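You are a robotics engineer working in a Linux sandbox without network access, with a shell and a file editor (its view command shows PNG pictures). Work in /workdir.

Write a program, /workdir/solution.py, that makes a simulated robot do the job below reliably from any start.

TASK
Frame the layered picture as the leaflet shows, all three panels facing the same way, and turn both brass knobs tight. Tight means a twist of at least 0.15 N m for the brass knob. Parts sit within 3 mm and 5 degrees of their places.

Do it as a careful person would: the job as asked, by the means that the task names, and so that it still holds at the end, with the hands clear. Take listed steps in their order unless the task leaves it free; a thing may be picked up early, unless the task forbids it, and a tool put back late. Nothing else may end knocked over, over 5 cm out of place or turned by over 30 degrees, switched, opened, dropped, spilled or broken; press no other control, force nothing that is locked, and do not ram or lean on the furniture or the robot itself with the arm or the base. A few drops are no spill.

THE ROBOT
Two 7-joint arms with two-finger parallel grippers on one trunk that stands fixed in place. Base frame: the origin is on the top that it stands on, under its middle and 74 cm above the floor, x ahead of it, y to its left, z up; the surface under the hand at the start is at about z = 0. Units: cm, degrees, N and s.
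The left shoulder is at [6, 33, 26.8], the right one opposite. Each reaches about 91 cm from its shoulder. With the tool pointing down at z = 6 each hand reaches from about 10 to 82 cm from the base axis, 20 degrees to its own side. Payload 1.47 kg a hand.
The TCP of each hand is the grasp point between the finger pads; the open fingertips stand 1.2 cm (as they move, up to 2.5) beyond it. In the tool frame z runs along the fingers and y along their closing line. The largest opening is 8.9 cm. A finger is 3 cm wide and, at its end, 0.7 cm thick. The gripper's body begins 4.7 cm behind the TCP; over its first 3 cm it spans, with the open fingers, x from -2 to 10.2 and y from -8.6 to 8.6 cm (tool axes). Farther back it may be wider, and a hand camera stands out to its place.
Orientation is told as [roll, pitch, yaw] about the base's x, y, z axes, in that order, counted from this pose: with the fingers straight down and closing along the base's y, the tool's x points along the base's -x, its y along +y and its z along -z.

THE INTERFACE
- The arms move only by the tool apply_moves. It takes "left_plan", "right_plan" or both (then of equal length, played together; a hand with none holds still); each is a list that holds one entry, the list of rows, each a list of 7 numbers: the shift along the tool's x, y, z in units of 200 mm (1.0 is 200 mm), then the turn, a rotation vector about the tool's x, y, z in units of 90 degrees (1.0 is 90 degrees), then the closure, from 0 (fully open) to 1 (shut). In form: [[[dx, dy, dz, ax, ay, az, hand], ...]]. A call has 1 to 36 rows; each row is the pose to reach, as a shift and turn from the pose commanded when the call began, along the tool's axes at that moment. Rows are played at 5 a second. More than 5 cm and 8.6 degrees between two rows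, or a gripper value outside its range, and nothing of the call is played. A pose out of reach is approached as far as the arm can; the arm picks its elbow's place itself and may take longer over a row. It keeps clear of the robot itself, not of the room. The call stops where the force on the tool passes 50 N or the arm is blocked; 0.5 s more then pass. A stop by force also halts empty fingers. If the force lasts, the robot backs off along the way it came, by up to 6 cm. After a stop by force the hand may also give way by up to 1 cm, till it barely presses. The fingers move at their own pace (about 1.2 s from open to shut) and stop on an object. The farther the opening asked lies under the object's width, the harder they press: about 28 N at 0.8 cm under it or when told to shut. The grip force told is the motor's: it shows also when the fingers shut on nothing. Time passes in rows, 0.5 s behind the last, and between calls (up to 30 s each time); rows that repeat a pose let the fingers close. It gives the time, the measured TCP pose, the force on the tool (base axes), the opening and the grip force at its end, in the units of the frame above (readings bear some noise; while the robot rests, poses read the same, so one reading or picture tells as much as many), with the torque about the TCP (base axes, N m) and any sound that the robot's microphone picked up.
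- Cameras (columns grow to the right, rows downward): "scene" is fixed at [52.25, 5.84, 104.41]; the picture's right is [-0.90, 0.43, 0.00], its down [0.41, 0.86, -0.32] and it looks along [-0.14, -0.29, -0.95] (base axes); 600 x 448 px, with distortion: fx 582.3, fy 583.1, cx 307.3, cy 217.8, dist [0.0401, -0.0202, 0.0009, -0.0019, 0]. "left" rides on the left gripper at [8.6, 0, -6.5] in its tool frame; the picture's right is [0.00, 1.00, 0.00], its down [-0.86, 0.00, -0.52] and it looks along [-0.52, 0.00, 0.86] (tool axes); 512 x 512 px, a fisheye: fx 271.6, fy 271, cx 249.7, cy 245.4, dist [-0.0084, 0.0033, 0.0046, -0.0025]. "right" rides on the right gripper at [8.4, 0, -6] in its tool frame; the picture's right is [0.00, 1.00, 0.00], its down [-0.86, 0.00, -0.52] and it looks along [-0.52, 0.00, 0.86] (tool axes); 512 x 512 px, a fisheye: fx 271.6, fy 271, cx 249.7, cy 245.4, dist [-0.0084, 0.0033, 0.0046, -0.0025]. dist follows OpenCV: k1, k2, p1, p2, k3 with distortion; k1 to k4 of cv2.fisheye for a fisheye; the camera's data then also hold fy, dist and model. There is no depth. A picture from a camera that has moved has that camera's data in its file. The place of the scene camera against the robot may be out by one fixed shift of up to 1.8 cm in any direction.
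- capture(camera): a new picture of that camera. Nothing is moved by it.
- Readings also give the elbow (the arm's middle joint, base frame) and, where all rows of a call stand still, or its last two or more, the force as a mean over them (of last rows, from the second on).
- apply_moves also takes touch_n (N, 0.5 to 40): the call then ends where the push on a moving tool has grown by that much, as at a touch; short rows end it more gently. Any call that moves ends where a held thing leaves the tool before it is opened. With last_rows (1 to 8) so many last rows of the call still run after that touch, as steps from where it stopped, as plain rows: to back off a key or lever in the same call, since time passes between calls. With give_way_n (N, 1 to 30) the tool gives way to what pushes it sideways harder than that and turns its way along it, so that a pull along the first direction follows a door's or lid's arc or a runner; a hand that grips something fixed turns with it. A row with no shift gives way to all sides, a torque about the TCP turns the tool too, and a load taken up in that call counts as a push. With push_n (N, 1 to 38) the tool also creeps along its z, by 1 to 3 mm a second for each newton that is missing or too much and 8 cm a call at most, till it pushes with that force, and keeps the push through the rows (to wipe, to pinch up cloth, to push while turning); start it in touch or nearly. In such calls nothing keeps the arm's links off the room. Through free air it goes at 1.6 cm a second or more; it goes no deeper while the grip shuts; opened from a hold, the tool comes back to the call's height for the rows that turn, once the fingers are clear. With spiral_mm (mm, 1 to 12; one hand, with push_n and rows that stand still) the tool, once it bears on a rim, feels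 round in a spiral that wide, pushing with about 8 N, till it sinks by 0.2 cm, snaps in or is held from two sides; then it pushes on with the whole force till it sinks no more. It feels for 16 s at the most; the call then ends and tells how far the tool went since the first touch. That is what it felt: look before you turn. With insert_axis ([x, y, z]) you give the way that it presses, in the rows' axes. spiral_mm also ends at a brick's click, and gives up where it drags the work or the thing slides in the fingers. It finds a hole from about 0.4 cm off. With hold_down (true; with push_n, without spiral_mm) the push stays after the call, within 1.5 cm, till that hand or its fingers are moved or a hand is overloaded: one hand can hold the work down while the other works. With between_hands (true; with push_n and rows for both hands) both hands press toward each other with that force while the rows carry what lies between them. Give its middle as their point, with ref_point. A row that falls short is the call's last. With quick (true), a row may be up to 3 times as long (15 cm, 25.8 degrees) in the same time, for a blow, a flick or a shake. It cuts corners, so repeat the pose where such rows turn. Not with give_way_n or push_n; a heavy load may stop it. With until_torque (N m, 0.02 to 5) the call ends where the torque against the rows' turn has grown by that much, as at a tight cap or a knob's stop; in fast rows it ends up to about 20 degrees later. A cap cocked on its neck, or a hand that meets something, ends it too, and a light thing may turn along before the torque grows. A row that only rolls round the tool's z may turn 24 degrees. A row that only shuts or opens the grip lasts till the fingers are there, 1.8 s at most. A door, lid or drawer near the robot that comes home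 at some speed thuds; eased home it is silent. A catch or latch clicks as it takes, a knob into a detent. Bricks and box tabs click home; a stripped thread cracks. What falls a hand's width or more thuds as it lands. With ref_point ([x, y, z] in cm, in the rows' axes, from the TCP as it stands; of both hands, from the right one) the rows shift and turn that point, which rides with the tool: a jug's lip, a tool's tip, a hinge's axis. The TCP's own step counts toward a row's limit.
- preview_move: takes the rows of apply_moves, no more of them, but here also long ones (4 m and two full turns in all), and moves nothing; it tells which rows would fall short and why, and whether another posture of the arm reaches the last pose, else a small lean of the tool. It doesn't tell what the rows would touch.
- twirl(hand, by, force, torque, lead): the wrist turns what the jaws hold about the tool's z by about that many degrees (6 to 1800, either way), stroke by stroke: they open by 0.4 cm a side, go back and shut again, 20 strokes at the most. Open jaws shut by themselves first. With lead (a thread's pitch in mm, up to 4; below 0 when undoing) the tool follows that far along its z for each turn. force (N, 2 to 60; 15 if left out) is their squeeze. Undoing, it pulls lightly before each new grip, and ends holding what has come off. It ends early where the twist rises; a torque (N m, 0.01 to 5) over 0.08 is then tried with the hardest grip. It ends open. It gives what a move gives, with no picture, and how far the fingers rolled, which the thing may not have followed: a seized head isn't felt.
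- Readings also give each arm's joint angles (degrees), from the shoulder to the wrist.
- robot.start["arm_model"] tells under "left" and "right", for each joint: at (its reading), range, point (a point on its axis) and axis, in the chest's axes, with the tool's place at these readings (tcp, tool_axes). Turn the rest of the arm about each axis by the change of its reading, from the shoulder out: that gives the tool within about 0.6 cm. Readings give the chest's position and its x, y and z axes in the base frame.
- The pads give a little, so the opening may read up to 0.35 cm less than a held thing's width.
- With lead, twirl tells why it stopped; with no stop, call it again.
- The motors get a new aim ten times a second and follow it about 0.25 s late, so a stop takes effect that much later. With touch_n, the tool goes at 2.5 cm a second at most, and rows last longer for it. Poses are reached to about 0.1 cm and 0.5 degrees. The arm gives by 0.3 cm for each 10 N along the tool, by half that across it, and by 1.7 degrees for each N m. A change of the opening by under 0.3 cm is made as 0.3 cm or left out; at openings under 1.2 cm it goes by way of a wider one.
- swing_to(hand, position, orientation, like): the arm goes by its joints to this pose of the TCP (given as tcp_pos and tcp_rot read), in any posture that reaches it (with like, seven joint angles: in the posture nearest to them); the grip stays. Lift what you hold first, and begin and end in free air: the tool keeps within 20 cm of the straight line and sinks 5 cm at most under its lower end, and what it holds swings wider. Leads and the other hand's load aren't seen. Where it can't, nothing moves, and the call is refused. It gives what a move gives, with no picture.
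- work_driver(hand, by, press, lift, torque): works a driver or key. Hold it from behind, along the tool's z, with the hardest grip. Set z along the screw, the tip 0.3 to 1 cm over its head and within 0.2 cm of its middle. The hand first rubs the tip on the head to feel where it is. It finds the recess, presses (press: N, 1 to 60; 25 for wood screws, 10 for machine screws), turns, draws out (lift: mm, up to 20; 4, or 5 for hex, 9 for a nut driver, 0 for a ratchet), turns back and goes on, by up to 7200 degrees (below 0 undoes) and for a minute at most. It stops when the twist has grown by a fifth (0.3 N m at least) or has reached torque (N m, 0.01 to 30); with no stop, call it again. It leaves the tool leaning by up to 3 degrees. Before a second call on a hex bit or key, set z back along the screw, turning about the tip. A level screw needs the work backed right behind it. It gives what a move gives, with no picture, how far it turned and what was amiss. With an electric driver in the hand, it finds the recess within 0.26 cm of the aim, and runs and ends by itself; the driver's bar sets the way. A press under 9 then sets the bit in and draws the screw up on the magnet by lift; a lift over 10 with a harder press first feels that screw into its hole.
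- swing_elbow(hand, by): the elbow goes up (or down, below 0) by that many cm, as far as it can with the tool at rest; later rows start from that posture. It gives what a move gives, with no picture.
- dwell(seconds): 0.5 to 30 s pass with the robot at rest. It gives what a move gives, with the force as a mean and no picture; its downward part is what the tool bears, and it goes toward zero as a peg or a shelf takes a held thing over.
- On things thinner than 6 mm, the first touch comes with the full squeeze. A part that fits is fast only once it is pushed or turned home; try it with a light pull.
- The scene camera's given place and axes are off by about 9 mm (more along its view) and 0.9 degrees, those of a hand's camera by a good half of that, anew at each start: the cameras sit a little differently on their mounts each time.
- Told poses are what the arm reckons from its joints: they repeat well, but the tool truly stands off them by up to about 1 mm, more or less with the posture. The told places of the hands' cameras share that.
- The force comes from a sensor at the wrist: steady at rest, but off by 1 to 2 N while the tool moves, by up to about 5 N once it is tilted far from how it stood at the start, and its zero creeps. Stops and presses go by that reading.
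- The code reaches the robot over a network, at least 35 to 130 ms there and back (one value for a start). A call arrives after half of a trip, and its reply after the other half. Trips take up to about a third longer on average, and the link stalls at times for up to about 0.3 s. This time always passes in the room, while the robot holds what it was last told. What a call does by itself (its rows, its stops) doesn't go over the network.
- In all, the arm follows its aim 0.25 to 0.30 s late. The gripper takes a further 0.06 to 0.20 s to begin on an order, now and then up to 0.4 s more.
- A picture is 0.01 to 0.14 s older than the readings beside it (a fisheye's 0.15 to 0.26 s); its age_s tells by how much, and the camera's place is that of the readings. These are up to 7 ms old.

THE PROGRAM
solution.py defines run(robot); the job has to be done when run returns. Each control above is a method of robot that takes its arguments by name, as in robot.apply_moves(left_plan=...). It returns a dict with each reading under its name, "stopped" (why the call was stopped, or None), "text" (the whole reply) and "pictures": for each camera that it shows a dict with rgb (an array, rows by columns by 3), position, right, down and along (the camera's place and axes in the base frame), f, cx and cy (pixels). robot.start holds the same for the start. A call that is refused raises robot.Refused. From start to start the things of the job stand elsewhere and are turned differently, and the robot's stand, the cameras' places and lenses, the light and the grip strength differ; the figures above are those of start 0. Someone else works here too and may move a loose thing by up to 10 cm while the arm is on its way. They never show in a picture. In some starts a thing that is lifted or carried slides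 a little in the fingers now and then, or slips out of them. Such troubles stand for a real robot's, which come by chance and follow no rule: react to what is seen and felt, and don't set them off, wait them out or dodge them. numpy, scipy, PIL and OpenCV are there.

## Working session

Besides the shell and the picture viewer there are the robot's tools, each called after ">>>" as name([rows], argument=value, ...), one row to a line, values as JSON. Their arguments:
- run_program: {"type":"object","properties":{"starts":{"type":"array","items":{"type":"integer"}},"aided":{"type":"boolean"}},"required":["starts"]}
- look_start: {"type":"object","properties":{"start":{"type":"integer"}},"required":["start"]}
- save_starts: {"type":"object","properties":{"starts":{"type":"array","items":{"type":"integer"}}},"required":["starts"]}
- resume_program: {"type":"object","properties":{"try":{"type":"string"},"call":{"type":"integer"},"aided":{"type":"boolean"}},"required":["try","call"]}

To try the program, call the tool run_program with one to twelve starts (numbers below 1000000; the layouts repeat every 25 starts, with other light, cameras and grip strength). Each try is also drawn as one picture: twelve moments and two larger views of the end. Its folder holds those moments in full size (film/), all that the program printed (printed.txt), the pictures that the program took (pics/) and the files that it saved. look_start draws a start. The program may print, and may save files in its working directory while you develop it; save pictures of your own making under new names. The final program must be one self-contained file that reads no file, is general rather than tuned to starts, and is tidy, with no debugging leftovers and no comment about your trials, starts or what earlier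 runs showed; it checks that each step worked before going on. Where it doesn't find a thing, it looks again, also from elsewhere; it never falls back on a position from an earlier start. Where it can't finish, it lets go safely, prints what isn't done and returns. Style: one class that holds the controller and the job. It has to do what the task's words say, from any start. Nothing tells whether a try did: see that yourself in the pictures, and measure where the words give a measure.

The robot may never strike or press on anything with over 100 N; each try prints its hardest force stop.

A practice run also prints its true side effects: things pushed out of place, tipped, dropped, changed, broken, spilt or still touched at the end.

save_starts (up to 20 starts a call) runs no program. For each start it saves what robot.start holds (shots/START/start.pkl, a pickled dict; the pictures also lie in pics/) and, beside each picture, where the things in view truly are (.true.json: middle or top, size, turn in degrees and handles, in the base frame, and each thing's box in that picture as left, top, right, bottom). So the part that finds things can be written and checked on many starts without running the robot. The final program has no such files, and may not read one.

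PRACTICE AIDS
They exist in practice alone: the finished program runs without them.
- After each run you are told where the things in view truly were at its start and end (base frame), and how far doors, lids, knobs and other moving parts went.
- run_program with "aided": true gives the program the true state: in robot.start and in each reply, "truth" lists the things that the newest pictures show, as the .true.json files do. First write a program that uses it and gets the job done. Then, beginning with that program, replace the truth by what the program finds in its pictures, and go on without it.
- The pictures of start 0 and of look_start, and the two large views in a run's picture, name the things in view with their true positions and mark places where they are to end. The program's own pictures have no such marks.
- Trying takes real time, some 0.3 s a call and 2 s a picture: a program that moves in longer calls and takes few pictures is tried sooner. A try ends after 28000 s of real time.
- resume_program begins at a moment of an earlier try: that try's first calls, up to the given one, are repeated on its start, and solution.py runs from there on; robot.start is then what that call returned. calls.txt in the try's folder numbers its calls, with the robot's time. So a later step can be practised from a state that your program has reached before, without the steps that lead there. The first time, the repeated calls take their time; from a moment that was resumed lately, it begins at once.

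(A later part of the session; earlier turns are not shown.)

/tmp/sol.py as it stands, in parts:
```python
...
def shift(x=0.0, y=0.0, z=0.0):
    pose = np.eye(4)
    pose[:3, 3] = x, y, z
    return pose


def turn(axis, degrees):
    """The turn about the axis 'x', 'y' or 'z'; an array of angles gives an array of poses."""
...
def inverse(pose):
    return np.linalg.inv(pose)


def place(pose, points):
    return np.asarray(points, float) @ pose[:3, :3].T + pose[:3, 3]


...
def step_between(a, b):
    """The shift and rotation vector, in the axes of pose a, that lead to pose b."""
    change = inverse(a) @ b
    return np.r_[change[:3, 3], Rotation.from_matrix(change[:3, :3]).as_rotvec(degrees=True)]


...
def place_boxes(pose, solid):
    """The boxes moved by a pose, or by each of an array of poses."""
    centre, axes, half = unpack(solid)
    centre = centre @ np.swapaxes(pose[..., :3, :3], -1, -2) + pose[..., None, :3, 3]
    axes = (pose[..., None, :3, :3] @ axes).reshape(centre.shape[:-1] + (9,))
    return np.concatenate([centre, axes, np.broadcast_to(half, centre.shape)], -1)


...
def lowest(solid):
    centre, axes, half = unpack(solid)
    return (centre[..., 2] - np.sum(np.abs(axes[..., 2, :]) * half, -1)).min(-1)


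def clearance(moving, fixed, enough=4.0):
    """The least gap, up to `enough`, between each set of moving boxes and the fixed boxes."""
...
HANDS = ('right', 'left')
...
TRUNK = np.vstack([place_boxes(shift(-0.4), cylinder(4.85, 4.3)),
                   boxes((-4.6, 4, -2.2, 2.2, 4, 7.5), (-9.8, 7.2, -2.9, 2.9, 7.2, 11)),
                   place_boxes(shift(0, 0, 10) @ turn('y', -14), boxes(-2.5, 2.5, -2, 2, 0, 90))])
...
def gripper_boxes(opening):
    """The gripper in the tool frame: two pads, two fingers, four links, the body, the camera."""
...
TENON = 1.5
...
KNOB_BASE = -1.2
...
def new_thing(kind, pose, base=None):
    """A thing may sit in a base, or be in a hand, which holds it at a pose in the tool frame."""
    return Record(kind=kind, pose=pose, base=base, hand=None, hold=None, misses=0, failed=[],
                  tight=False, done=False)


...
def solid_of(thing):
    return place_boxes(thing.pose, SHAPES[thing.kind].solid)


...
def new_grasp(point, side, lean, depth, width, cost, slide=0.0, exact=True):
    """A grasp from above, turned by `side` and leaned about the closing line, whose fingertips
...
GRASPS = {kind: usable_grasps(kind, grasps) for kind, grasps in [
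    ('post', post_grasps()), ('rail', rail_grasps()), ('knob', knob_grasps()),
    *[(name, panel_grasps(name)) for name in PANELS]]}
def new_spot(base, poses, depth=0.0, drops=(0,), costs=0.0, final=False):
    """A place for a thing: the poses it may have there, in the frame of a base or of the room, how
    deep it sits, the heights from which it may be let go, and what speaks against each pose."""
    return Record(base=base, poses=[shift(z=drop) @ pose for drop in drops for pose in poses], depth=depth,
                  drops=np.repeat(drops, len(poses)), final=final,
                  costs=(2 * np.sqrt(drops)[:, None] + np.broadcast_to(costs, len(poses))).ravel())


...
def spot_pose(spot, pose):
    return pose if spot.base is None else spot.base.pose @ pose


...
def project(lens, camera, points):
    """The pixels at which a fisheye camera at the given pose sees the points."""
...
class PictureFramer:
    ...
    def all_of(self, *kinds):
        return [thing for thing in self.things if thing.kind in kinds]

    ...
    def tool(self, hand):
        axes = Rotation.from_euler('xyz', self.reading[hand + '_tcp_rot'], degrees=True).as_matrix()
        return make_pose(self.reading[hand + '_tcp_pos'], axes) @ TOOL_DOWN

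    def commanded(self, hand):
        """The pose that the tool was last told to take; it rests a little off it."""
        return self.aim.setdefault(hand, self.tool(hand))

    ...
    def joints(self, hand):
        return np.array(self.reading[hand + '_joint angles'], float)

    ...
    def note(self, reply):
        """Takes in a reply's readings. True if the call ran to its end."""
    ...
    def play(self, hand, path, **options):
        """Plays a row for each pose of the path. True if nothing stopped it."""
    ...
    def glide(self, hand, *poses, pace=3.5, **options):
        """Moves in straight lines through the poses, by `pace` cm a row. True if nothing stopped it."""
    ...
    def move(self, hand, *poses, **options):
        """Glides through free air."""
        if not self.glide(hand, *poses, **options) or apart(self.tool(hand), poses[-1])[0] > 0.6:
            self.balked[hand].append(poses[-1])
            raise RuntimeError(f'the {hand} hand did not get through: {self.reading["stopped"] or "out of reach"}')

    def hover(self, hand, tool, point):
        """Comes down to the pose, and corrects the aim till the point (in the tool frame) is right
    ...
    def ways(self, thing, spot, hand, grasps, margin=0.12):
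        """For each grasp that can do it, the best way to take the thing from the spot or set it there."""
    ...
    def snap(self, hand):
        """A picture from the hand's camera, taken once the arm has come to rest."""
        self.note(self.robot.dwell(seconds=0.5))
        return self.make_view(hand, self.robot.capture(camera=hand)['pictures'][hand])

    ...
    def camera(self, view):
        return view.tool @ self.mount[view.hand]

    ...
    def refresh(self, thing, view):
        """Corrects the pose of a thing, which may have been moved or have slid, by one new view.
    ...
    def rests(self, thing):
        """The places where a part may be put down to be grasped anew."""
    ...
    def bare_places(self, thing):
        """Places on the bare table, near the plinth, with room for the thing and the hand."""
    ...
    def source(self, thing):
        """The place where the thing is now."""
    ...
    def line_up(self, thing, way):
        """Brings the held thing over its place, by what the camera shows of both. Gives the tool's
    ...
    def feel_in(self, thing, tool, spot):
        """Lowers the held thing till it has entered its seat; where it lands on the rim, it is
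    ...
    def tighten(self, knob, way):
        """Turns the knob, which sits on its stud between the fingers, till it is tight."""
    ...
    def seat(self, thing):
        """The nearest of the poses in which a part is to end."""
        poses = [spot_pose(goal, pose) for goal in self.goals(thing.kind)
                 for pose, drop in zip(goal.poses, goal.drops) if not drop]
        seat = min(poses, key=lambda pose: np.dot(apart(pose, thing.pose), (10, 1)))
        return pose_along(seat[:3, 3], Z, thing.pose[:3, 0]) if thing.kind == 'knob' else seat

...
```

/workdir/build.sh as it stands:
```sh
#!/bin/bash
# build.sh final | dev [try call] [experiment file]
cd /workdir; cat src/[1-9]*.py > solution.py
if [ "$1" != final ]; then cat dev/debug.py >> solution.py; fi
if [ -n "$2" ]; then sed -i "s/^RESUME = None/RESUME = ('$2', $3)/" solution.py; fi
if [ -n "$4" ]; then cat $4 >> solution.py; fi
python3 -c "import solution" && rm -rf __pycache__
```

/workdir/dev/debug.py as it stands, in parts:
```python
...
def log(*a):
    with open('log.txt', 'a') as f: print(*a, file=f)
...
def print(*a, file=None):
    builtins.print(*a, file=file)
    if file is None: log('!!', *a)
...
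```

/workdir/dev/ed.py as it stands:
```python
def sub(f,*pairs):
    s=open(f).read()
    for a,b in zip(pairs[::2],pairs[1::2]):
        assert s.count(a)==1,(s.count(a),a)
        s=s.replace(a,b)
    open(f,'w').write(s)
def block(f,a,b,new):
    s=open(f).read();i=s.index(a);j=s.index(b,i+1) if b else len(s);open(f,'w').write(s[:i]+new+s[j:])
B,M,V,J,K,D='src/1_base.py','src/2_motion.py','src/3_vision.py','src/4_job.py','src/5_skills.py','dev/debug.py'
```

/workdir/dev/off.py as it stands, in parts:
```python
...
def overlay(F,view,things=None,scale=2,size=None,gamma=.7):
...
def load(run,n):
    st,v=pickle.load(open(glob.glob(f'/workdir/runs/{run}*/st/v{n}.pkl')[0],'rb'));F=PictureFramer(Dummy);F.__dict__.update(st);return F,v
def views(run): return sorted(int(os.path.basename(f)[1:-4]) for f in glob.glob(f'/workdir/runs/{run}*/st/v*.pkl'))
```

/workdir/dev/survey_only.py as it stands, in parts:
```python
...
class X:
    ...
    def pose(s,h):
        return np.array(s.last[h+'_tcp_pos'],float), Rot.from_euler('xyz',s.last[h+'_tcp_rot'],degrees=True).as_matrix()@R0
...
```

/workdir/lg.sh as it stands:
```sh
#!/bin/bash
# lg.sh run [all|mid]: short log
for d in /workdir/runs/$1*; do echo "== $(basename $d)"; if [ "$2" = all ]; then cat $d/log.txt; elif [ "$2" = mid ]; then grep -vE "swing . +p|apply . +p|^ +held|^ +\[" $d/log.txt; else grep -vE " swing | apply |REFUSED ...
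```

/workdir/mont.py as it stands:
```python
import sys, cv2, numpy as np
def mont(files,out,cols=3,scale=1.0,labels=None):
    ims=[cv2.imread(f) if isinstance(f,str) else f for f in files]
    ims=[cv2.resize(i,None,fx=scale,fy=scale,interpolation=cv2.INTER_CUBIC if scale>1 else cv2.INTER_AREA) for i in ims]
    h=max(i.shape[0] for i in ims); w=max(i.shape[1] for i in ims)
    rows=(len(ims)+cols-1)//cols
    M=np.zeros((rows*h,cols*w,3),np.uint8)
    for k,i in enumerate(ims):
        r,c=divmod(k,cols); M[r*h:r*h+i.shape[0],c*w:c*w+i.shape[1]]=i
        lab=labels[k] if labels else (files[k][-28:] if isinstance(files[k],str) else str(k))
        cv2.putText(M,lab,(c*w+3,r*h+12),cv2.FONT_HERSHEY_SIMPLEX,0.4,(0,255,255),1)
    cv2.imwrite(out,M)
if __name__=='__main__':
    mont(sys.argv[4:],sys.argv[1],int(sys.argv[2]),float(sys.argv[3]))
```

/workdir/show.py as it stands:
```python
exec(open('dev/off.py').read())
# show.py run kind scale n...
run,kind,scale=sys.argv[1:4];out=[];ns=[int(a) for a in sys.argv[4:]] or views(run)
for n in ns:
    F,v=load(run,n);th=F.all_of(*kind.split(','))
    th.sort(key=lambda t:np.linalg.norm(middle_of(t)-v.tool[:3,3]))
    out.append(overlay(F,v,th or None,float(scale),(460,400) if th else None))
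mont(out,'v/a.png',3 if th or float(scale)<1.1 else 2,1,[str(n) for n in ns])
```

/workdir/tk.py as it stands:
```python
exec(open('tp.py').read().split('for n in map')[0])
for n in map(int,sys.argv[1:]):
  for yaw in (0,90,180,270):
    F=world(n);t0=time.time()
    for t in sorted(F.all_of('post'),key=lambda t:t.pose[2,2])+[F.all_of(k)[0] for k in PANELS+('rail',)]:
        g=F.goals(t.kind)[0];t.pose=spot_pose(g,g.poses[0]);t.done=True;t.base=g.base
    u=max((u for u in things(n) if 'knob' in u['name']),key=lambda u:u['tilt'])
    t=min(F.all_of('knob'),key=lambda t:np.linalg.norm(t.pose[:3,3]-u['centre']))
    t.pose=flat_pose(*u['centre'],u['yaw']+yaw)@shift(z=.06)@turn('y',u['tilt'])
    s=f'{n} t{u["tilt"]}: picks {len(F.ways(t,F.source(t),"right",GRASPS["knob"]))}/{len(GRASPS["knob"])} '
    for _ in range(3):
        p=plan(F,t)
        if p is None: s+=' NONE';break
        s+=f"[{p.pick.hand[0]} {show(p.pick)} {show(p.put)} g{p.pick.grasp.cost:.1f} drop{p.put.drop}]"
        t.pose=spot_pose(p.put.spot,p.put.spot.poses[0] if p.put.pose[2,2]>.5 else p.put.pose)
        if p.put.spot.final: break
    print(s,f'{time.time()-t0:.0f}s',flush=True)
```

```bash
cd /workdir && cat dev/show.py; cat > dev/t9.py <<'EOF'
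exec(open('/workdir/dev/off.py').read())
ims=[]
for n in (63,219):
    F,v=load('025',n);t=[u for u in F.things if u.hand][0]
    F.refresh(t,v);F.refresh(F.plinth,v)
    cam=F.camera(v);c=project(v.lens,cam,place(t.pose,[[0,0,0]]))[0]
    m=new_thing('knob',t.pose@shift(z=-1))
    ims.append(overlay(F,v,[t,F.plinth],1.6,(640,640)))
    sc=7;M=np.array([[sc,0,320-sc*c[0]],[0,sc,280-sc*c[1]]],float)
    ims.append(cv2.warpAffine((255*(v.lens['rgb'][:,:,::-1]/255.)**.6).astype(np.uint8),M,(640,640),flags=cv2.INTER_CUBIC))
cv2.imwrite('/workdir/v/a.png',np.vstack([np.hstack(ims[:2]),np.hstack(ims[2:])]))
EOF
python3 dev/t9.py
```

```text
cat: dev/show.py: No such file or directory
```

View /workdir/v/a.png

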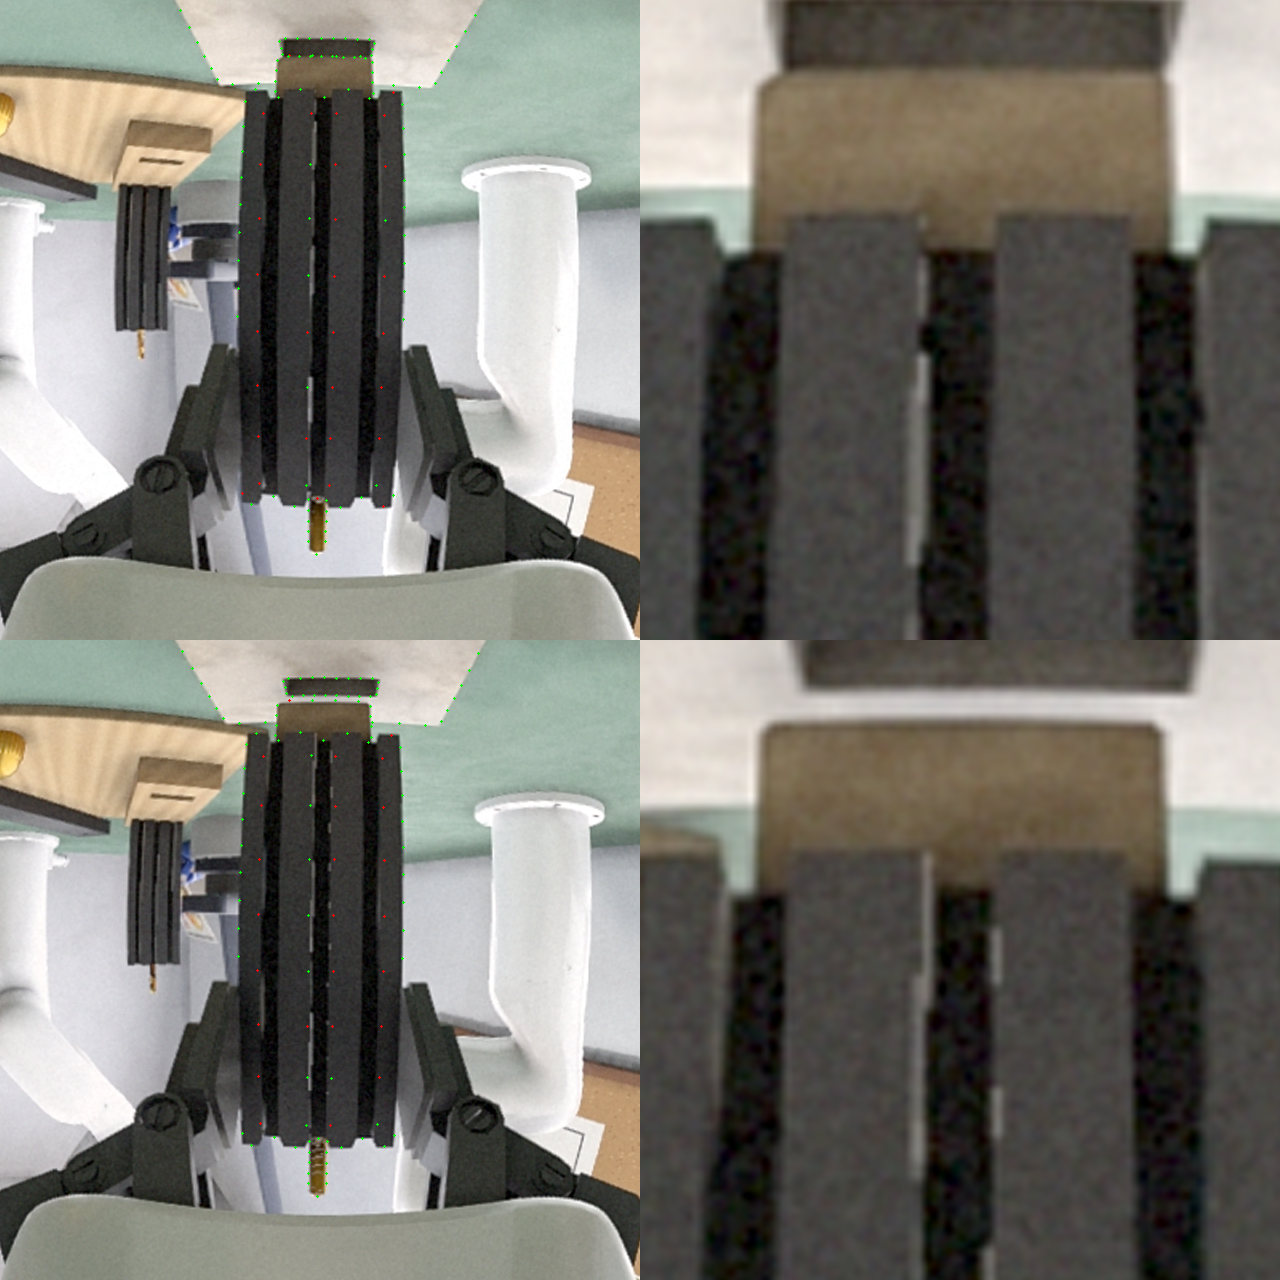

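```bash
cd /workdir && cat > dev/e6.py <<'EOF'
def experiment(F,t,w):
    h=w.hand
    for off in itertools.product((.1,.04,.16,.22,-.02),(-.06,.02,-.14)):
        w.grasp.pose=inverse(t.hold)
        if off==(.1,-.06): tool=F.line_up(t,w)
        else:
            v=F.snap(h);F.refresh(t,v);F.refresh(F.plinth,v);tool=spot_pose(w.spot,w.pose)@inverse(t.hold)
        G=tool@t.hold;foot=t.hold@shift(z=-TENON)
        def rel(): return step_between(G,F.tool(h)@foot)
        rim=shift(*(G[:2,:2]@off),TENON)@tool
        F.hover(h,shift(z=.3)@rim,foot[:3,3]);a=rel()
        F.note(F.robot.dwell(seconds=.5));f0,t0=np.array(F.reading[h+'_wrist_force']),np.array(F.reading[h+'_wrist_torque'])
        F.glide(h,shift(z=-1.1)@F.commanded(h),pace=.12,touch_n=4);b=rel();c=d=b;info=''
        if b[2]>-.5:
            F.glide(h,shift(z=-.15)@F.commanded(h));F.note(F.robot.dwell(seconds=.5));c=d=rel()
            f,q=np.array(F.reading[h+'_wrist_force'])-f0,100*(np.array(F.reading[h+'_wrist_torque'])-t0)
            q=q-np.cross((F.tool(h)@foot-F.tool(h))[:3,3],f);f,q=f@G[:3,:3],q@G[:3,:3]
            info=f'f{f} at{np.array([-q[1],q[0]])/f[2]} qz{q[2]:.1f}'
            s=F.commanded(h)@foot
            F.play(h,[shift(z=-.03*k)@s@turn('z',2.5*np.sin(k*np.pi/3))@inverse(foot) for k in range(1,25)],touch_n=8);d=rel()
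        log('RESULT',np.array(off),a[[0,1,5]],b[[0,1,2,5]],c[[2]],d[[0,1,2,5]],info)
        F.glide(h,shift(z=.6-d[2])@F.commanded(h),pace=.7)
    log(F.reading['text'])
EOF
./build.sh dev 024_start323 57 dev/e6.py
```

```text
(no output)
```

>>> resume_program(try="024_start323", call=57, aided=true)

```text
start 323: the program ran to its end; ended at 271 s after 155 calls; force stops 0; side effects: pic post1 is still touched; picture: runs/026_start323/film.png
truly, at the start (base frame, cm): picture plinth middle [42.9, -20.8, 1.4], turned -11.0 degrees; frame post middle [14.8, 0.7, 9.4], turned 138.0 degrees; frame post middle [28.1, -17.2, 3.2], turned -11.0 degrees; frame rail middle [21.7, 11.3, 1.6], turned 174.0 degrees; meadow panel middle [62.5, -41.7, 3.7], turned 109.0 degrees; hills panel middle [67.5, -40.0, 5.4], turned 109.0 degrees; sky panel middle [57.6, -43.4, 7.2], turned 109.0 degrees; brass knob middle [10.7, 3.3, 2.0], turned 159.0 degrees; brass knob middle [32.5, -0.3, 2.0], turned 162.0 degrees; leaflet middle [37.4, -56.6, 13.3], turned 138.0 degrees; panel rack middle [62.5, -41.7, 1.2], turned 109.0 degrees; moulding board middle [22.6, 3.0, 1.3], turned 138.0 degrees
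truly, at the end (base frame, cm): picture plinth middle [42.9, -20.8, 1.4], turned -11.0 degrees; frame post middle [14.8, 0.7, 9.4], turned 138.0 degrees; frame post middle [33.3, -19.1, 11.6], turned 170.0 degrees; frame rail middle [21.7, 11.3, 1.6], turned 174.0 degrees; meadow panel middle [62.5, -41.7, 3.7], turned 109.0 degrees; hills panel middle [67.5, -40.0, 5.4], turned 109.0 degrees; sky panel middle [57.6, -43.4, 7.2], turned 109.0 degrees; brass knob middle [10.7, 3.3, 2.0], turned 159.0 degrees; brass knob middle [32.5, -0.3, 2.0], turned 162.0 degrees; moulding board middle [22.6, 3.0, 1.3], turned 138.0 degrees; leaflet middle [37.4, -56.6, 13.3], turned 138.0 degrees; panel rack middle [62.5, -41.7, 1.2], turned 109.0 degrees
```

```bash
cd /workdir && d=$(ls -d runs/* | tail -1); echo $d; grep -E "RESULT|refresh post|right_wrist" $d/log.txt | sed -E 's/ +/ /g'
```

```text
runs/026_start323
 #60 refresh post True m0.74 seen64 [ 0.04 0.01 -0.05 -0.29 -0.15 -0.05] err[ 0.06 -0.06 0.05] tilt 0.2/0
 #63 refresh post True m0.79 seen64 [ 0. -0. -0. -0.09 -0.03 0.06] err[ 0.06 -0.04 0.06] tilt 0.3/0
RESULT [ 0.1 -0.06] [ 0.1 -0.08 0.1 ] [ 0.05 0.01 -0.04 0.02] [-0.05] [ 0.12 -0.02 -0.92 -0.14] f[-0.59 0.39 3.8 ] at[-1.06 -1.07] qz-4.1
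 #73 refresh post True m0.83 seen64 [ 0.01 0.03 0.02 0.16 -0.09 -0.07] err[ 0.12 -0.08 0.05] tilt 0.3/0
RESULT [0.1 0.02] [ 0.05 0.04 -0.24] [ 0.1 0.03 -0.79 -0.24] [-0.79] [ 0.1 0.03 -0.79 -0.24] 
 #83 refresh post True m0.84 seen64 [ 0.01 0. 0. 0.02 -0.09 -0.03] err[ 0.08 -0.14 0.09] tilt 0.3/0
RESULT [ 0.1 -0.14] [ 0.08 -0.12 -0.29] [ 0.1 -0.1 0.06 -0.31] [0.06] [ 0.08 -0.12 0.08 2.05] f[-0.06 -0.22 3.9 ] at[ 0.02 -0.43] qz-1.5
 #95 refresh post True m0.81 seen64 [ 0.01 0. 0. -0. -0.07 -0. ] err[ 0.09 -0.05 0.04] tilt 0.4/1
RESULT [ 0.04 -0.06] [ 0.06 -0.03 0.13] [ 0.12 -0.04 -0.79 0.14] [-0.79] [ 0.12 -0.04 -0.79 0.14] 
 #105 refresh post True m0.81 seen64 [ 0. 0. 0.01 0.02 -0.08 -0.02] err[ 0.07 -0.02 0.06] tilt 0.2/1
RESULT [0.04 0.02] [ 0.03 -0.07 0.13] [ 0.15 -0.03 -0.8 0.04] [-0.8] [ 0.15 -0.03 -0.8 0.04] 
 #115 refresh post True m0.83 seen64 [ 0.01 0. -0.01 0.01 -0.07 0.02] err[ 0.11 -0.04 0.02] tilt 0.0/0
RESULT [ 0.04 -0.14] [-0.03 -0.19 0.04] [-0.02 -0.18 0.09 0.04] [0.1] [-0.05 -0.17 0.1 1.57] f[-0.31 0.04 3.4 ] at[-0.12 -2.3 ] qz1.1
 #128 refresh post True m0.82 seen64 [ 0.01 0. 0. 0. -0.03 0.01] err[ 0.09 -0.09 0.09] tilt 0.5/1
RESULT [ 0.16 -0.06] [ 0.17 -0.04 -0.32] [ 0.17 -0.03 -0.83 -0.3 ] [-0.83] [ 0.17 -0.03 -0.83 -0.3 ] 
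 #134 refresh post True m0.82 seen64 [ 0. 0. -0. 0.02 -0.02 0.03] err[ 0.12 -0.08 0.1 ] tilt 0.1/1
RESULT [0.16 0.02] [ 0.09 -0. -0.22] [ 0.13 0.01 -0.85 -0.22] [-0.85] [ 0.13 0.01 -0.85 -0.22] 
 #144 refresh post True m0.84 seen64 [-0. -0. 0. -0. -0.02 0.02] err[ 0.08 -0.06 0.03] tilt 0.1/0
RESULT [ 0.16 -0.14] [ 0.13 -0.07 -0.12] [ 0.16 0. -0.77 -0.24] [-0.77] [ 0.16 0. -0.77 -0.24] 
 #154 refresh post True m0.81 seen64 [ 0.01 0. 0. 0.01 -0.05 0.02] err[ 0.1 -0.12 0.06] tilt 0.2/1
RESULT [ 0.22 -0.06] [ 0.24 -0.06 -0.07] [ 0.33 -0.08 0.09 -0.08] [0.09] [ 0.25 -0.03 -0.86 -0.45] f[0.04 0.31 3.9 ] at[ 0.52 -3.08] qz7.7
 #163 refresh post True m0.80 seen64 [-0.05 0.02 0.02 0.11 0.23 -0.05] err[ 0.11 -0.11 0.03] tilt 0.3/1
RESULT [0.22 0.02] [ 0.21 0.05 -0.08] [ 0.19 0.03 -0.86 -0.08] [-0.86] [ 0.19 0.03 -0.86 -0.08] 
 #171 refresh post True m0.79 seen64 [-0.03 0. 0. 0. 0.15 -0.03] err[0.09 0. 0.04] tilt 0.4/1
RESULT [ 0.22 -0.14] [ 0.18 -0.12 -0.19] [ 0.17 -0.03 -0.87 -0.22] [-0.87] [ 0.17 -0.03 -0.87 -0.22] 
 #178 refresh post True m0.79 seen64 [-0. 0. -0.01 0.03 0.08 -0.06] err[ 0.05 -0.03 0.04] tilt 0.0/1
RESULT [-0.02 -0.06] [-0.02 -0.09 -0.26] [ 0.01 -0.04 0.09 -0.26] [0.09] [-0.09 -0.06 0.09 -0.63] f[-0.24 -0.35 3.5 ] at[0.19 1.13] qz-2.8
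 #188 refresh post True m0.78 seen64 [-0. -0. -0.01 -0.02 0.08 -0.03] err[ 0.11 -0.01 0.05] tilt 0.3/1
RESULT [-0.02 0.02] [-0.01 -0. 0.58] [-0. 0.03 0.11 0.59] [0.1] [ 0.13 0.06 -0.76 0.75] f[ 0.39 1.1 -1.2 ] at[8.42 2.29] qz-2.5
 #201 refresh post True m0.76 seen64 [ 0.03 -0.03 -0. -0.17 -0.12 -0.01] err[ 0.09 -0.1 0.04] tilt 0.5/0
RESULT [-0.02 -0.14] [ 0.01 -0.18 0.04] [-0.02 -0.13 0.11 0.03] [0.1] [-0.08 -0.13 0.09 1.8 ] f[ 0.24 -0.16 4.1 ] at[-1.31 -1.66] qz-1.3
right_wrist_force: [0.4, 0.7, -0.3]
right_wrist_torque: [-0.07, -0.02, 0.1]
```

```bash
cd /workdir && python3 - <<'EOF'
exec(open('/workdir/dev/ed.py').read())
block(K,"    def feel_in(","    def tighten(",'''    def feel_in(self, thing, tool, spot):
        """Lowers the held thing till it has entered its seat. Where it lands on the rim, it is
        wiggled, and then tried again a little aside. Gives the tool's pose for the place found."""
        height, stride, wiggle, entered = {'post': (-TENON, 0.12, 2.5, 0.4), 'knob': (KNOB_BASE, 0.3, 0, 0.14)
                                           }.get(thing.kind, (0, 0.15, 0.5, 0.45))
        hand, foot = thing.hand, thing.hold @ shift(z=height)
        for hop in sorted(itertools.product(range(-2, 3), repeat=2), key=np.linalg.norm)[:13]:
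            rim = shift(*(spot.base.pose[:2, :2] @ hop * stride), spot.depth) @ tool
            self.hover(hand, shift(z=0.3) @ rim, foot[:3, 3])
            self.glide(hand, shift(z=-1.1) @ self.commanded(hand), pace=0.12, touch_n=4 if wiggle else 3)
            if wiggle and self.tool(hand)[2, 3] > rim[2, 3] - entered:
                self.play(hand, [shift(z=-0.03 * k) @ self.commanded(hand) @ foot @ turn('z', wiggle * np.sin(k * np.pi / 3))
                                 @ inverse(foot) for k in range(1, 25)], touch_n=7)
            if self.tool(hand)[2, 3] < rim[2, 3] - entered:
                return shift(*((self.commanded(hand) - tool) @ foot)[:2, 3]) @ tool
            self.glide(hand, shift(z=0.5) @ self.commanded(hand))
        self.move(hand, shift(z=4) @ rim)
        raise RuntimeError(f'the {thing.kind} does not go into its place')

''')
EOF
sed -n '/#799 INSTALL/,$p' runs/024_start323/log.txt | grep -vE "swing|apply|held" | cut -c1-200 | head -30; cat dev/tk.py; ls show.py dev/
```

```text
#799 INSTALL knob t980
 #806 examine knob True m0.70 lead0.0 [10.67  3.29  2.01] err[-0.03 -0.01  0.01] tilt 0.0/0
!! Trying again: no way was found to take hold of the knob.
 #812 examine knob True m0.70 lead0.0 [10.64  3.27  2.04] err[-0.06 -0.03  0.04] tilt 0.0/0
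!! Trying again: no way was found to take hold of the knob.
 #818 examine knob True m0.70 lead0.0 [10.65  3.27  2.05] err[-0.05 -0.03  0.05] tilt 0.0/0
!! Trying again: no way was found to take hold of the knob.
 #824 examine knob True m0.70 lead0.0 [10.65  3.27  2.03] err[-0.05 -0.03  0.03] tilt 0.0/0
!! Trying again: no way was found to take hold of the knob.
 #830 examine knob True m0.71 lead0.0 [10.67  3.3   2.04] err[-0.03 -0.    0.04] tilt 0.0/0
!! Trying again: no way was found to take hold of the knob.
 #836 examine knob True m0.65 lead0.0 [10.68  3.3   2.06] err[-0.02  0.    0.06] tilt 0.0/0
!! Trying again: no way was found to take hold of the knob.
 #842 examine knob True m0.67 lead0.0 [10.65  3.28  2.02] err[-0.05 -0.02  0.02] tilt 0.0/0
!! Trying again: no way was found to take hold of the knob.
 #848 examine knob True m0.69 lead0.0 [10.65  3.28  2.04] err[-0.05 -0.02  0.04] tilt 0.0/0
!! Trying again: no way was found to take hold of the knob.
 #854 examine knob True m0.69 lead0.0 [10.65  3.24  2.04] err[-0.05 -0.06  0.04] tilt 0.0/0
!! Trying again: no way was found to take hold of the knob.
 #860 examine knob True m0.70 lead0.0 [10.65  3.26  2.07] err[-0.05 -0.04  0.07] tilt 0.0/0
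!! Trying again: no way was found to take hold of the knob.
 #866 examine knob True m0.70 lead0.0 [10.66  3.26  2.03] err[-0.04 -0.04  0.03] tilt 0.0/0
!! Trying again: no way was found to take hold of the knob.
 #872 examine knob True m0.73 lead0.0 [10.66  3.26  2.01] err[-0.04 -0.04  0.01] tilt 0.0/0
!! Trying again: no way was found to take hold of the knob.
 #878 examine knob True m0.69 lead0.0 [10.65  3.27  1.98] err[-0.05 -0.03 -0.02] tilt 0.0/0
!! Trying again: no way was found to take hold of the knob.
 #884 examine knob True m0.70 lead0.0 [10.64  3.27  2.01] err[-0.06 -0.03  0.01] tilt 0.0/0
!! Trying again: no way was found to take hold of the knob.
!! Stopping: the knob could not be brought to its place. Not in place yet: knob, knob.
show.py

dev/:
ba.py
debug.py
e1.py
e2.py
e3.py
e4.py
e5.py
e6.py
ed.py
meas.py
off.py
survey_only.py
t9.py
x0.pycat: dev/tk.py: No such file or directory
```

```bash
cd /workdir && cat > dev/t9.py <<'EOF'
exec(open('/workdir/dev/off.py').read())
ims=[]
print(views('024_start323')[-40:])
for n in (803,806):
    n=min(views('024_start323'),key=lambda k:abs(k-n))
    F,v=load('024_start323',n)
    im=overlay(F,v,F.all_of('knob','board'),1.5,(768,640))
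    ims.append(im)
for t in F.things: print(t.kind,t.pose[:3,3],np.degrees(np.arctan2(t.pose[1,0],t.pose[0,0])),t.done)
b=F.all_of('board')[0]
for k in F.all_of('knob'): print((inverse(b.pose)@k.pose)[:3,3])
cv2.imwrite('/workdir/v/a.png',np.hstack(ims))
EOF
python3 dev/t9.py
```

```text
[737, 747, 750, 761, 764, 767, 770, 774, 783, 786, 796, 799, 803, 806, 809, 812, 815, 818, 821, 824, 827, 830, 833, 836, 839, 842, 845, 848, 851, 854, 857, 860, 863, 866, 869, 872, 875, 878, 881, 884]
leaflet [ 37.05 -56.55  -0.  ] 137.34408211897764 False
plinth [ 42.83 -20.8    0.01] 168.87676398354998 False
rack [ 62.54 -41.72   0.04] 109.395329945426 False
sky [ 43.14 -19.42   2.81] -11.135161825421681 True
hills [ 42.74 -20.84   2.81] -11.122402868943698 True
meadow [ 42.58 -22.26   2.81] -10.993882301518434 True
board [22.6   2.98 -0.  ] 137.85421366826873 False
rail [ 42.82 -20.76  16.11] -10.924689321544173 True
post [ 33.32 -18.92   2.8 ] -11.009421339455157 True
post [ 52.38 -22.69   2.81] 168.90365460414375 True
knob [32.5  -0.38  2.03] -0.01863870442219234 False
knob [10.5   3.2   1.36] -1.7280186401468525 False
[-9.6  -4.15  2.03]
[9.12 7.96 1.36]
```

View /workdir/v/a.png

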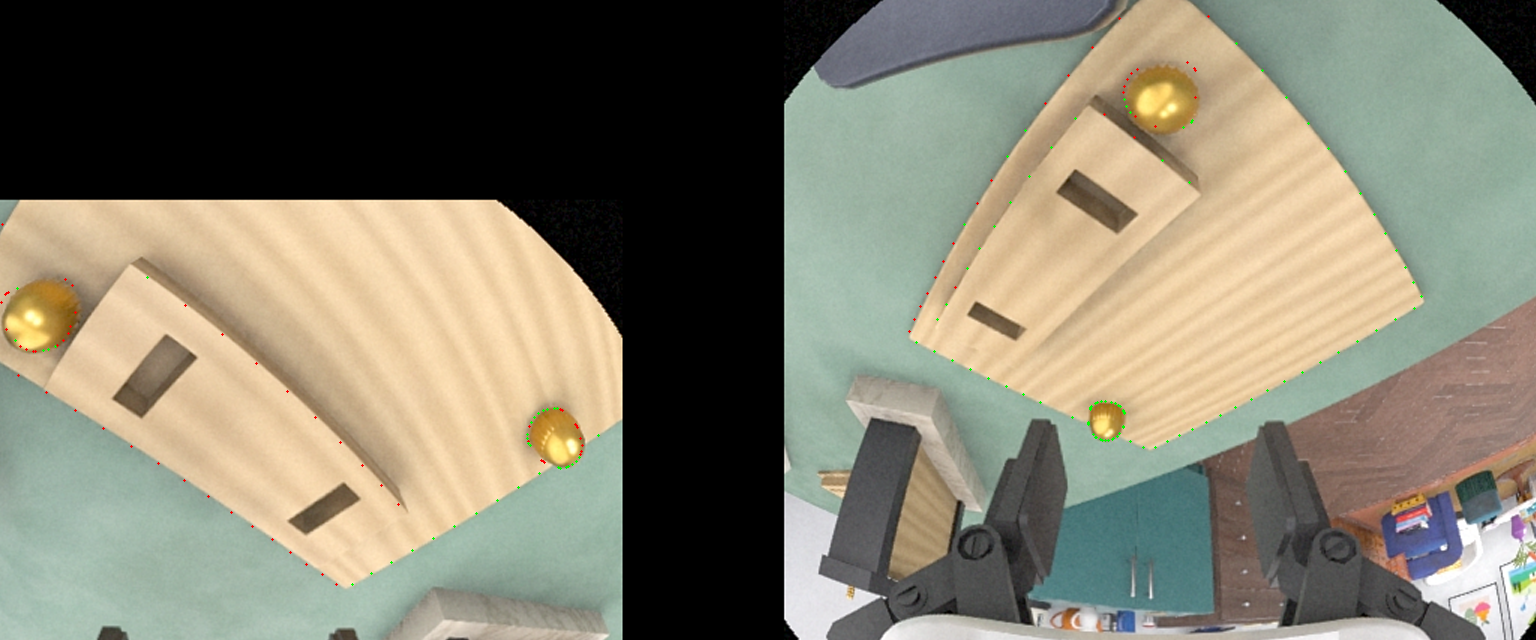

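```bash
cd /workdir && ls *.py; cat > dev/t9.py <<'EOF'
exec(open('/workdir/dev/off.py').read())
F,v=load('024_start323',812)
k=F.all_of('knob')[1];print(k.pose)
for step in (30,15,7.5):
  src=new_spot(k,turn('z',np.arange(0,360,step)))
  for hand in HANDS:
    t=time.time();W=F.ways(k,src,hand,GRASPS['knob']);W.sort(key=lambda w:w.cost)
    print(step,hand,len(W),time.time()-t)
    for w in W[:3]: print('   ',w.cost,w.grasp.cost,(k.pose@w.pose@w.grasp.pose)[:3,:3].T.ravel(),w.joints.round())
  tools=np.array([spot_pose(src,p)@g.pose for p in src.poses for g in GRASPS['knob']]);gr=np.array([g.solid for g in GRASPS['knob']]*len(src.poses))
  S=place_boxes(tools,gr);a=clearance(S,solid_of(F.all_of('board')[0]))>.12;b=clearance(S,TRUNK)>.12;c=lowest(S)>.12
  print(len(S),a.sum(),b.sum(),(a&b&c).sum())
print(len(F.rests(k)),F.bare_places(k))
EOF
python3 dev/t9.py
```

```text
mont.py
show.py
solution.py
t.py
t2.py
t3.py
t4.py
t5.py
t6.py
t7.py
t8.py
t9.py
tab.py
tk.py
tp.py
[[ 0.49 -0.87 -0.   10.67]
 [ 0.87  0.49  0.    3.29]
 [ 0.   -0.    1.    2.04]
 [ 0.    0.    0.    1.  ]]
30 right 0 1.2526471614837646
30 left 0 1.1269149780273438
9048 4 5665 0
15 right 0 2.522658586502075
15 left 0 2.414267063140869
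18096 20 11295 0
7.5 right 0 3.532914638519287
7.5 left 0 4.281633377075195
36192 40 22513 0
4 [array([44., -7.]), array([ 42.5, -35. ])]
```

```bash
cd /workdir && cat > dev/t9.py <<'EOF'
exec(open('/workdir/dev/off.py').read())
F,v=load('024_start323',812)
k=F.all_of('knob')[1];b=F.all_of('board')[0];print((inverse(b.pose)@k.pose)[:3,3],b.pose)
k.pose[:3,:3]=b.pose[:3,:3]
G=GRASPS['knob'];S=np.array([place_boxes(k.pose@g.pose,g.solid) for g in G]);c=clearance(S,solid_of(b))
for i in np.argsort(-c)[:12]: print(c[i].round(2),G[i].pose[:3,2],G[i].pose[:3,3],round(G[i].cost,2),clearance(S[i:i+1],TRUNK),[clearance(S[i:i+1,j:j+1],TRUNK)[0].round(1) for j in range(13)])
print(len(G))
EOF
python3 dev/t9.py
```

```text
[9.05 7.78 2.04] [[-0.74 -0.67 -0.   22.6 ]
 [ 0.67 -0.74  0.    2.98]
 [-0.   -0.    1.   -0.  ]
 [ 0.    0.    0.    1.  ]]
0.64 [ 0.  0. -1.] [0.8 0.  1.9] 3.14 [-2.36] [np.float64(1.5), np.float64(4.0), np.float64(0.3), np.float64(4.0), np.float64(-1.3), np.float64(4.0), np.float64(-2.3), np.float64(4.0), np.float64(-2.4), np.float64(1.4), np.float64(1.6), np.float64(4.0), np.float64(4.0)]
0.46 [ 0.26  0.   -0.97] [0.15 0.   2.02] 3.15 [-1.16] [np.float64(1.0), np.float64(4.0), np.float64(0.7), np.float64(4.0), np.float64(-0.3), np.float64(4.0), np.float64(-1.2), np.float64(4.0), np.float64(-1.0), np.float64(1.8), np.float64(2.2), np.float64(4.0), np.float64(4.0)]
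0.45 [ 0.  0. -1.] [0.4 0.  1.9] 2.94 [-2.16] [np.float64(1.5), np.float64(4.0), np.float64(0.3), np.float64(4.0), np.float64(-1.0), np.float64(4.0), np.float64(-2.1), np.float64(4.0), np.float64(-2.2), np.float64(1.4), np.float64(1.3), np.float64(4.0), np.float64(4.0)]
0.34 [ 0.  0. -1.] [0.4 0.  1.6] 1.93 [-2.16] [np.float64(1.8), np.float64(4.0), np.float64(0.6), np.float64(4.0), np.float64(-1.0), np.float64(4.0), np.float64(-2.1), np.float64(4.0), np.float64(-2.2), np.float64(1.1), np.float64(1.3), np.float64(4.0), np.float64(4.0)]
0.34 [ 0.  0. -1.] [0.8 0.  1.6] 2.13 [-2.46] [np.float64(1.8), np.float64(4.0), np.float64(0.6), np.float64(4.0), np.float64(-1.2), np.float64(4.0), np.float64(-2.3), np.float64(4.0), np.float64(-2.5), np.float64(1.1), np.float64(1.6), np.float64(4.0), np.float64(4.0)]
0.17 [-0.71  0.   -0.71] [1.13 0.   1.76] 3.33 [-1.51] [np.float64(1.2), np.float64(4.0), np.float64(0.4), np.float64(4.0), np.float64(-0.7), np.float64(4.0), np.float64(-1.5), np.float64(4.0), np.float64(-1.7), np.float64(0.6), np.float64(4.0), np.float64(3.5), np.float64(3.2)]
0.17 [ 0.26  0.   -0.97] [0.23 0.   1.73] 2.12 [-1.21] [np.float64(1.3), np.float64(4.0), np.float64(0.7), np.float64(4.0), np.float64(-0.3), np.float64(4.0), np.float64(-1.2), np.float64(4.0), np.float64(-1.1), np.float64(1.5), np.float64(1.9), np.float64(4.0), np.float64(4.0)]
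0.15 [-0.26  0.   -0.97] [1.01 0.   1.71] 2.95 [-3.35] [np.float64(1.8), np.float64(4.0), np.float64(0.5), np.float64(4.0), np.float64(-1.4), np.float64(4.0), np.float64(-3.3), np.float64(4.0), np.float64(-2.7), np.float64(0.5), np.float64(3.1), np.float64(3.1), np.float64(4.0)]
0.13 [ 0.26  0.   -0.97] [-0.23  0.    1.92] 2.95 [-0.87] [np.float64(1.3), np.float64(4.0), np.float64(1.0), np.float64(4.0), np.float64(0.0), np.float64(4.0), np.float64(-0.9), np.float64(4.0), np.float64(-0.7), np.float64(1.8), np.float64(2.2), np.float64(4.0), np.float64(4.0)]
0.12 [ 0.5   0.   -0.87] [-0.51  0.    1.98] 3.21 [0.04] [np.float64(2.0), np.float64(4.0), np.float64(1.7), np.float64(4.0), np.float64(0.8), np.float64(4.0), np.float64(0.0), np.float64(4.0), np.float64(0.5), np.float64(2.5), np.float64(3.6), np.float64(4.0), np.float64(4.0)]
0.08 [-0.26  0.   -0.97] [0.62 0.   1.82] 2.75 [-3.45] [np.float64(1.8), np.float64(4.0), np.float64(0.5), np.float64(4.0), np.float64(-1.5), np.float64(4.0), np.float64(-3.5), np.float64(4.0), np.float64(-2.7), np.float64(0.5), np.float64(2.8), np.float64(3.4), np.float64(4.0)]
0.07 [ 0.26  0.   -0.97] [-0.16  0.    1.63] 1.92 [-0.93] [np.float64(1.4), np.float64(4.0), np.float64(1.0), np.float64(4.0), np.float64(0.0), np.float64(4.0), np.float64(-0.9), np.float64(4.0), np.float64(-0.8), np.float64(1.5), np.float64(1.9), np.float64(4.0), np.float64(4.0)]
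754
```

```bash
cd /workdir && python3 - <<'EOF'
import cv2,glob,numpy as np
fs=sorted(glob.glob('runs/024_start323/film/*'));print([f.split('/')[-1] for f in fs])
a=cv2.imread('runs/024_start323/film.png');print(a.shape)
cv2.imwrite('v/a.png',a[int(a.shape[0]*.55):])
EOF
```

```text
['00_0s.png', '01_47s.png', '02_90s.png', '03_127s.png', '04_176s.png', '05_245s.png', '06_378s.png', '07_519s.png', '08_675s.png', '09_790s.png', '10_924s.png', '11_1079s.png']
(1000, 1280, 3)
```

View /workdir/v/a.png

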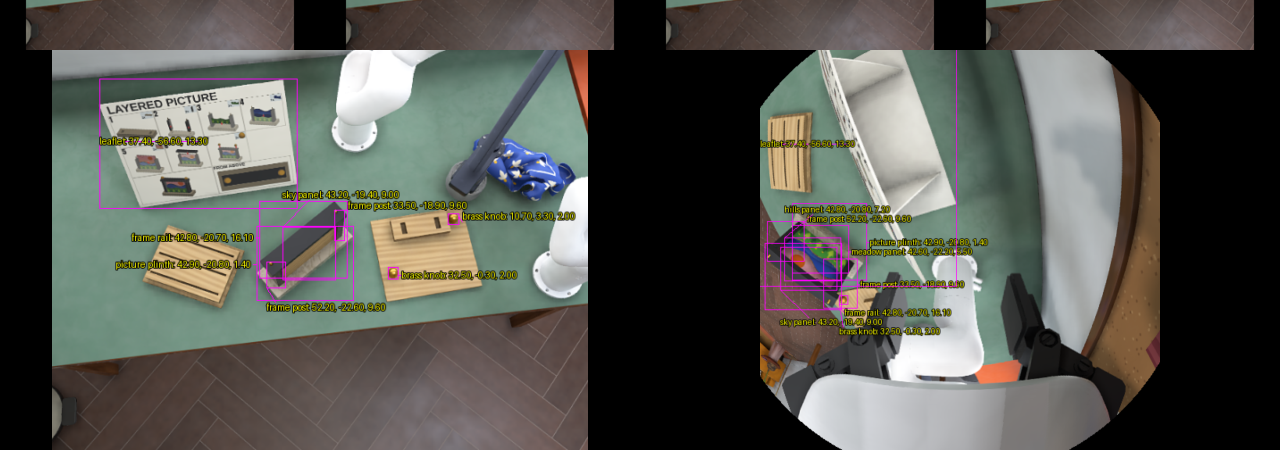

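```bash
cd /workdir && cat > dev/t9.py <<'EOF'
exec(open('/workdir/dev/off.py').read())
F,v=load('024_start323',812)
k=F.all_of('knob')[1];b=F.all_of('board')[0]
R=np.random.default_rng(0);G=[];t=time.time()
for tilt,lean,spin,slide,depth in R.uniform((-1,-180,0,-.9,.3),(1,180,30,.9,.8),(4000,5)):
    tilt=90*tilt**3
    g=new_grasp((0,0,0),0,lean,depth,2.75,7+abs(slide)-2*depth,slide,False)
    g.opening=3.5;g.solid=np.vstack([gripper_boxes(3.5),gripper_boxes(2.6)[:2]])
    g.pose=shift(z=-.15)@turn('z',spin)@turn('x',tilt)@g.pose;g.p=np.array([tilt,lean,spin,slide,depth]);G.append(g)
print(time.time()-t)
for hand in HANDS:
    t=time.time();W=F.ways(k,F.source(k),hand,G);W.sort(key=lambda w:w.cost)
    print(hand,len(W),time.time()-t)
    for w in W[:8]:
        S=place_boxes(k.pose@w.pose@w.grasp.pose,w.grasp.solid)[None]
        print('   ',round(w.cost,1),w.grasp.p,clearance(S,solid_of(b)),clearance(S,TRUNK),w.joints.round())
EOF
python3 dev/t9.py; ./lg.sh 024_start320 | sed -n '/INSTALL knob/,$p' | cut -c1-170 | head -70
```

```text
1.0129165649414062
right 3 6.38292670249939
    4.8 [-7.03 16.91 23.51  0.7   0.35] [0.27] [0.13] [ 51.  -6.  20. 146.  29.  45. -94.]
    6.3 [ -0.   -33.49  22.06  -0.9    0.31] [0.16] [0.78] [  61.   17.  -16.  134. -125.  -49. -141.]
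    6.7 [-0.65 26.01 24.79  0.81  0.32] [0.16] [0.55] [  63.   15.   -9.  129. -138.  -46.   57.]
left 3 5.283891201019287
    4.7 [ -0.   -33.49  22.06  -0.9    0.31] [0.16] [0.78] [ 78.   8. -12. 130.  18.  73.  18.]
    5.0 [-0.65 26.01 24.79  0.81  0.32] [0.16] [0.55] [  81.   -0.  -13.  139.   16.   64. -157.]
    6.3 [-7.03 16.91 23.51  0.7   0.35] [0.27] [0.13] [  85.   19.  -25.  123. -154.  -56.    6.]
#445 INSTALL knob t727
 #466 examine knob m0.65 lead6.9 [5.4 4.87 1.26] err[0 -.13 .06] tilt 94.0/90
 #466 pick knob left cost3.6 lean19 [57. -20 23. 159. -152. -23. -33.] grasp [1.82 0 .82] [-.97 0 -.26]
 #476 ref knob m0.68 seen15 [0 -.02 -.03 -.01 0 0] err[-.02 -.16 .06] tilt 94.0/90
!! Trying again: the fingers met something on their way to the knob.
 #503 examine knob m0.65 lead2.9 [5.38 4.87 1.23] err[-.02 -.13 .03] tilt 95.6/90
 #503 pick knob right cost4.5 lean48 [69. 33. 2. 102. 23. 88. -150] grasp [-1.9 -.79 .31] [.71 .61 -.35]
 #510 ref knob m0.48 seen14 [.01 .09 .09 2.93 0 -.29] err[.07 -.04 .03] tilt 95.6/90
 #515 put knob final=False cost4.1 lean45 [40 36. -4. 97. -33. 79. 142.]
 #520 ref knob m0.49 seen11 [.01 -.01 -.01 .01 0 0] err[.07 -.08 .01] tilt 89.8/84
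 #523 ref knob m0.59 seen11 [0 -.01 -.02 0 0 0] err[.08 -.11 0] tilt 89.8/84
 #541 examine knob m0.79 lead9.4 [51.92 -19.86 1.28] err[.12 -.16 .08] tilt 103.0/100
 #541 pick knob right cost1.5 lean13 [23. 7. -2. 135. -20 33. -107.] grasp [2.1 0 .3] [-1. 0 0]
 #545 ref knob m0.75 seen14 [.01 .02 .04 0 0 0] err[.1 -.13 .08] tilt 103.0/100
 #550 put knob final=False cost2.6 lean60 [52. 51. -14. 83. -32. 91. 141.]
 #555 ref knob m0.71 seen11 [0 .03 -.03 0 0 -.01] err[.05 .04 0] tilt 30.3/28
 #558 ref knob m0.69 seen11 [0 .03 -.01 .01 0 -.01] err[.09 .02 -.03] tilt 30.3/28
 #576 examine knob m0.64 lead0.0 [52.13 -19.23 1.12] err[.13 -.03 -.08] tilt .0/0
 #576 pick knob right cost0.8 lean0 [15. 13. 2. 125. -1. 42. -48.] grasp [0 0 1.6] [0 0 -1.]
 #579 ref knob m0.68 seen14 [-.05 .05 0 0 0 0] err[.06 -.06 -.08] tilt .0/0
 #584 put knob final=True cost0.7 lean0 [-9. -22. 3. 134. 1. 68. -56.]
 #588 ref knob m0.47 seen10 [.05 -.02 0 .01 0 0] err[-.09 -.12 -.18] tilt .1/0
 #588 ref plinth m0.67 seen202 [0 -.03 0 0 0 -.15] err[0 -.04 .02] tilt .1/0
 #591 ref knob m0.54 seen10 [.01 .01 0 .01 0 0] err[-.02 -.16 -.08] tilt .2/0
 #591 ref plinth m0.66 seen206 [-.01 0 .01 -.01 0 -.03] err[.01 -.05 .03] tilt .1/0
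 #607 examine knob m0.66 lead0.0 [42.15 -36.24 18.05] err[.05 -.04 -.05] tilt .0/0
#607 INSTALL knob t1105
 #614 examine knob m0.68 lead0.0 [26.67 -4.19 1.93] err[.07 .01 -.07] tilt .0/0
 #614 pick knob right cost2.0 lean0 [31. -10 23. 150 6. 39. 18.] grasp [-.4 0 1.6] [0 0 -1.]
 #617 ref knob m0.67 seen14 [-.01 -.03 0 0 0 0] err[.09 -.02 -.07] tilt .0/0
 #622 put knob final=False cost1.8 lean0 [17. 12. -1. 126. 0 42. -104.]
 #626 ref knob m0.51 seen10 [.04 0 0 0 0 0] err[.05 -.08 -.12] tilt .2/0
 #629 ref knob m0.59 seen10 [.02 .04 0 -.02 0 0] err[.1 -.08 -.06] tilt .2/0
 #640 examine knob m0.78 lead0.0 [51.92 -19.93 1.2] err[.02 -.03 0] tilt .0/0
 #640 pick knob right cost0.7 lean0 [16. 12. 0 125. 0 42. 72.] grasp [0 0 1.6] [0 0 -1.]
 #643 ref knob m0.72 seen14 [.02 -.02 0 0 0 0] err[.05 -.02 0] tilt .0/0
 #648 put knob final=True cost0.8 lean0 [24. -28. 3. 139. 1. 69. -24.]
 #652 ref knob m0.60 seen10 [-.01 -.02 0 .02 0 0] err[0 -.03 .02] tilt .2/0
 #652 ref plinth m0.63 seen183 [.01 -.04 .01 -.01 0 -.08] err[.03 -.02 .04] tilt .1/0
 #655 ref knob m0.51 seen10 [.03 -.01 0 0 0 0] err[.03 -.05 -.07] tilt .2/0
 #655 ref plinth m0.62 seen201 [0 -.02 .01 -.01 0 -.15] err[.05 -.02 .05] tilt .1/0
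 #675 examine knob m0.60 lead0.0 [35.63 -18.01 18.05] err[.13 -.01 -.05] tilt .0/0
!! The picture is framed and both knobs are tight.
!! done 8 calls 678 pics 130 real 2091 cpu 95
```

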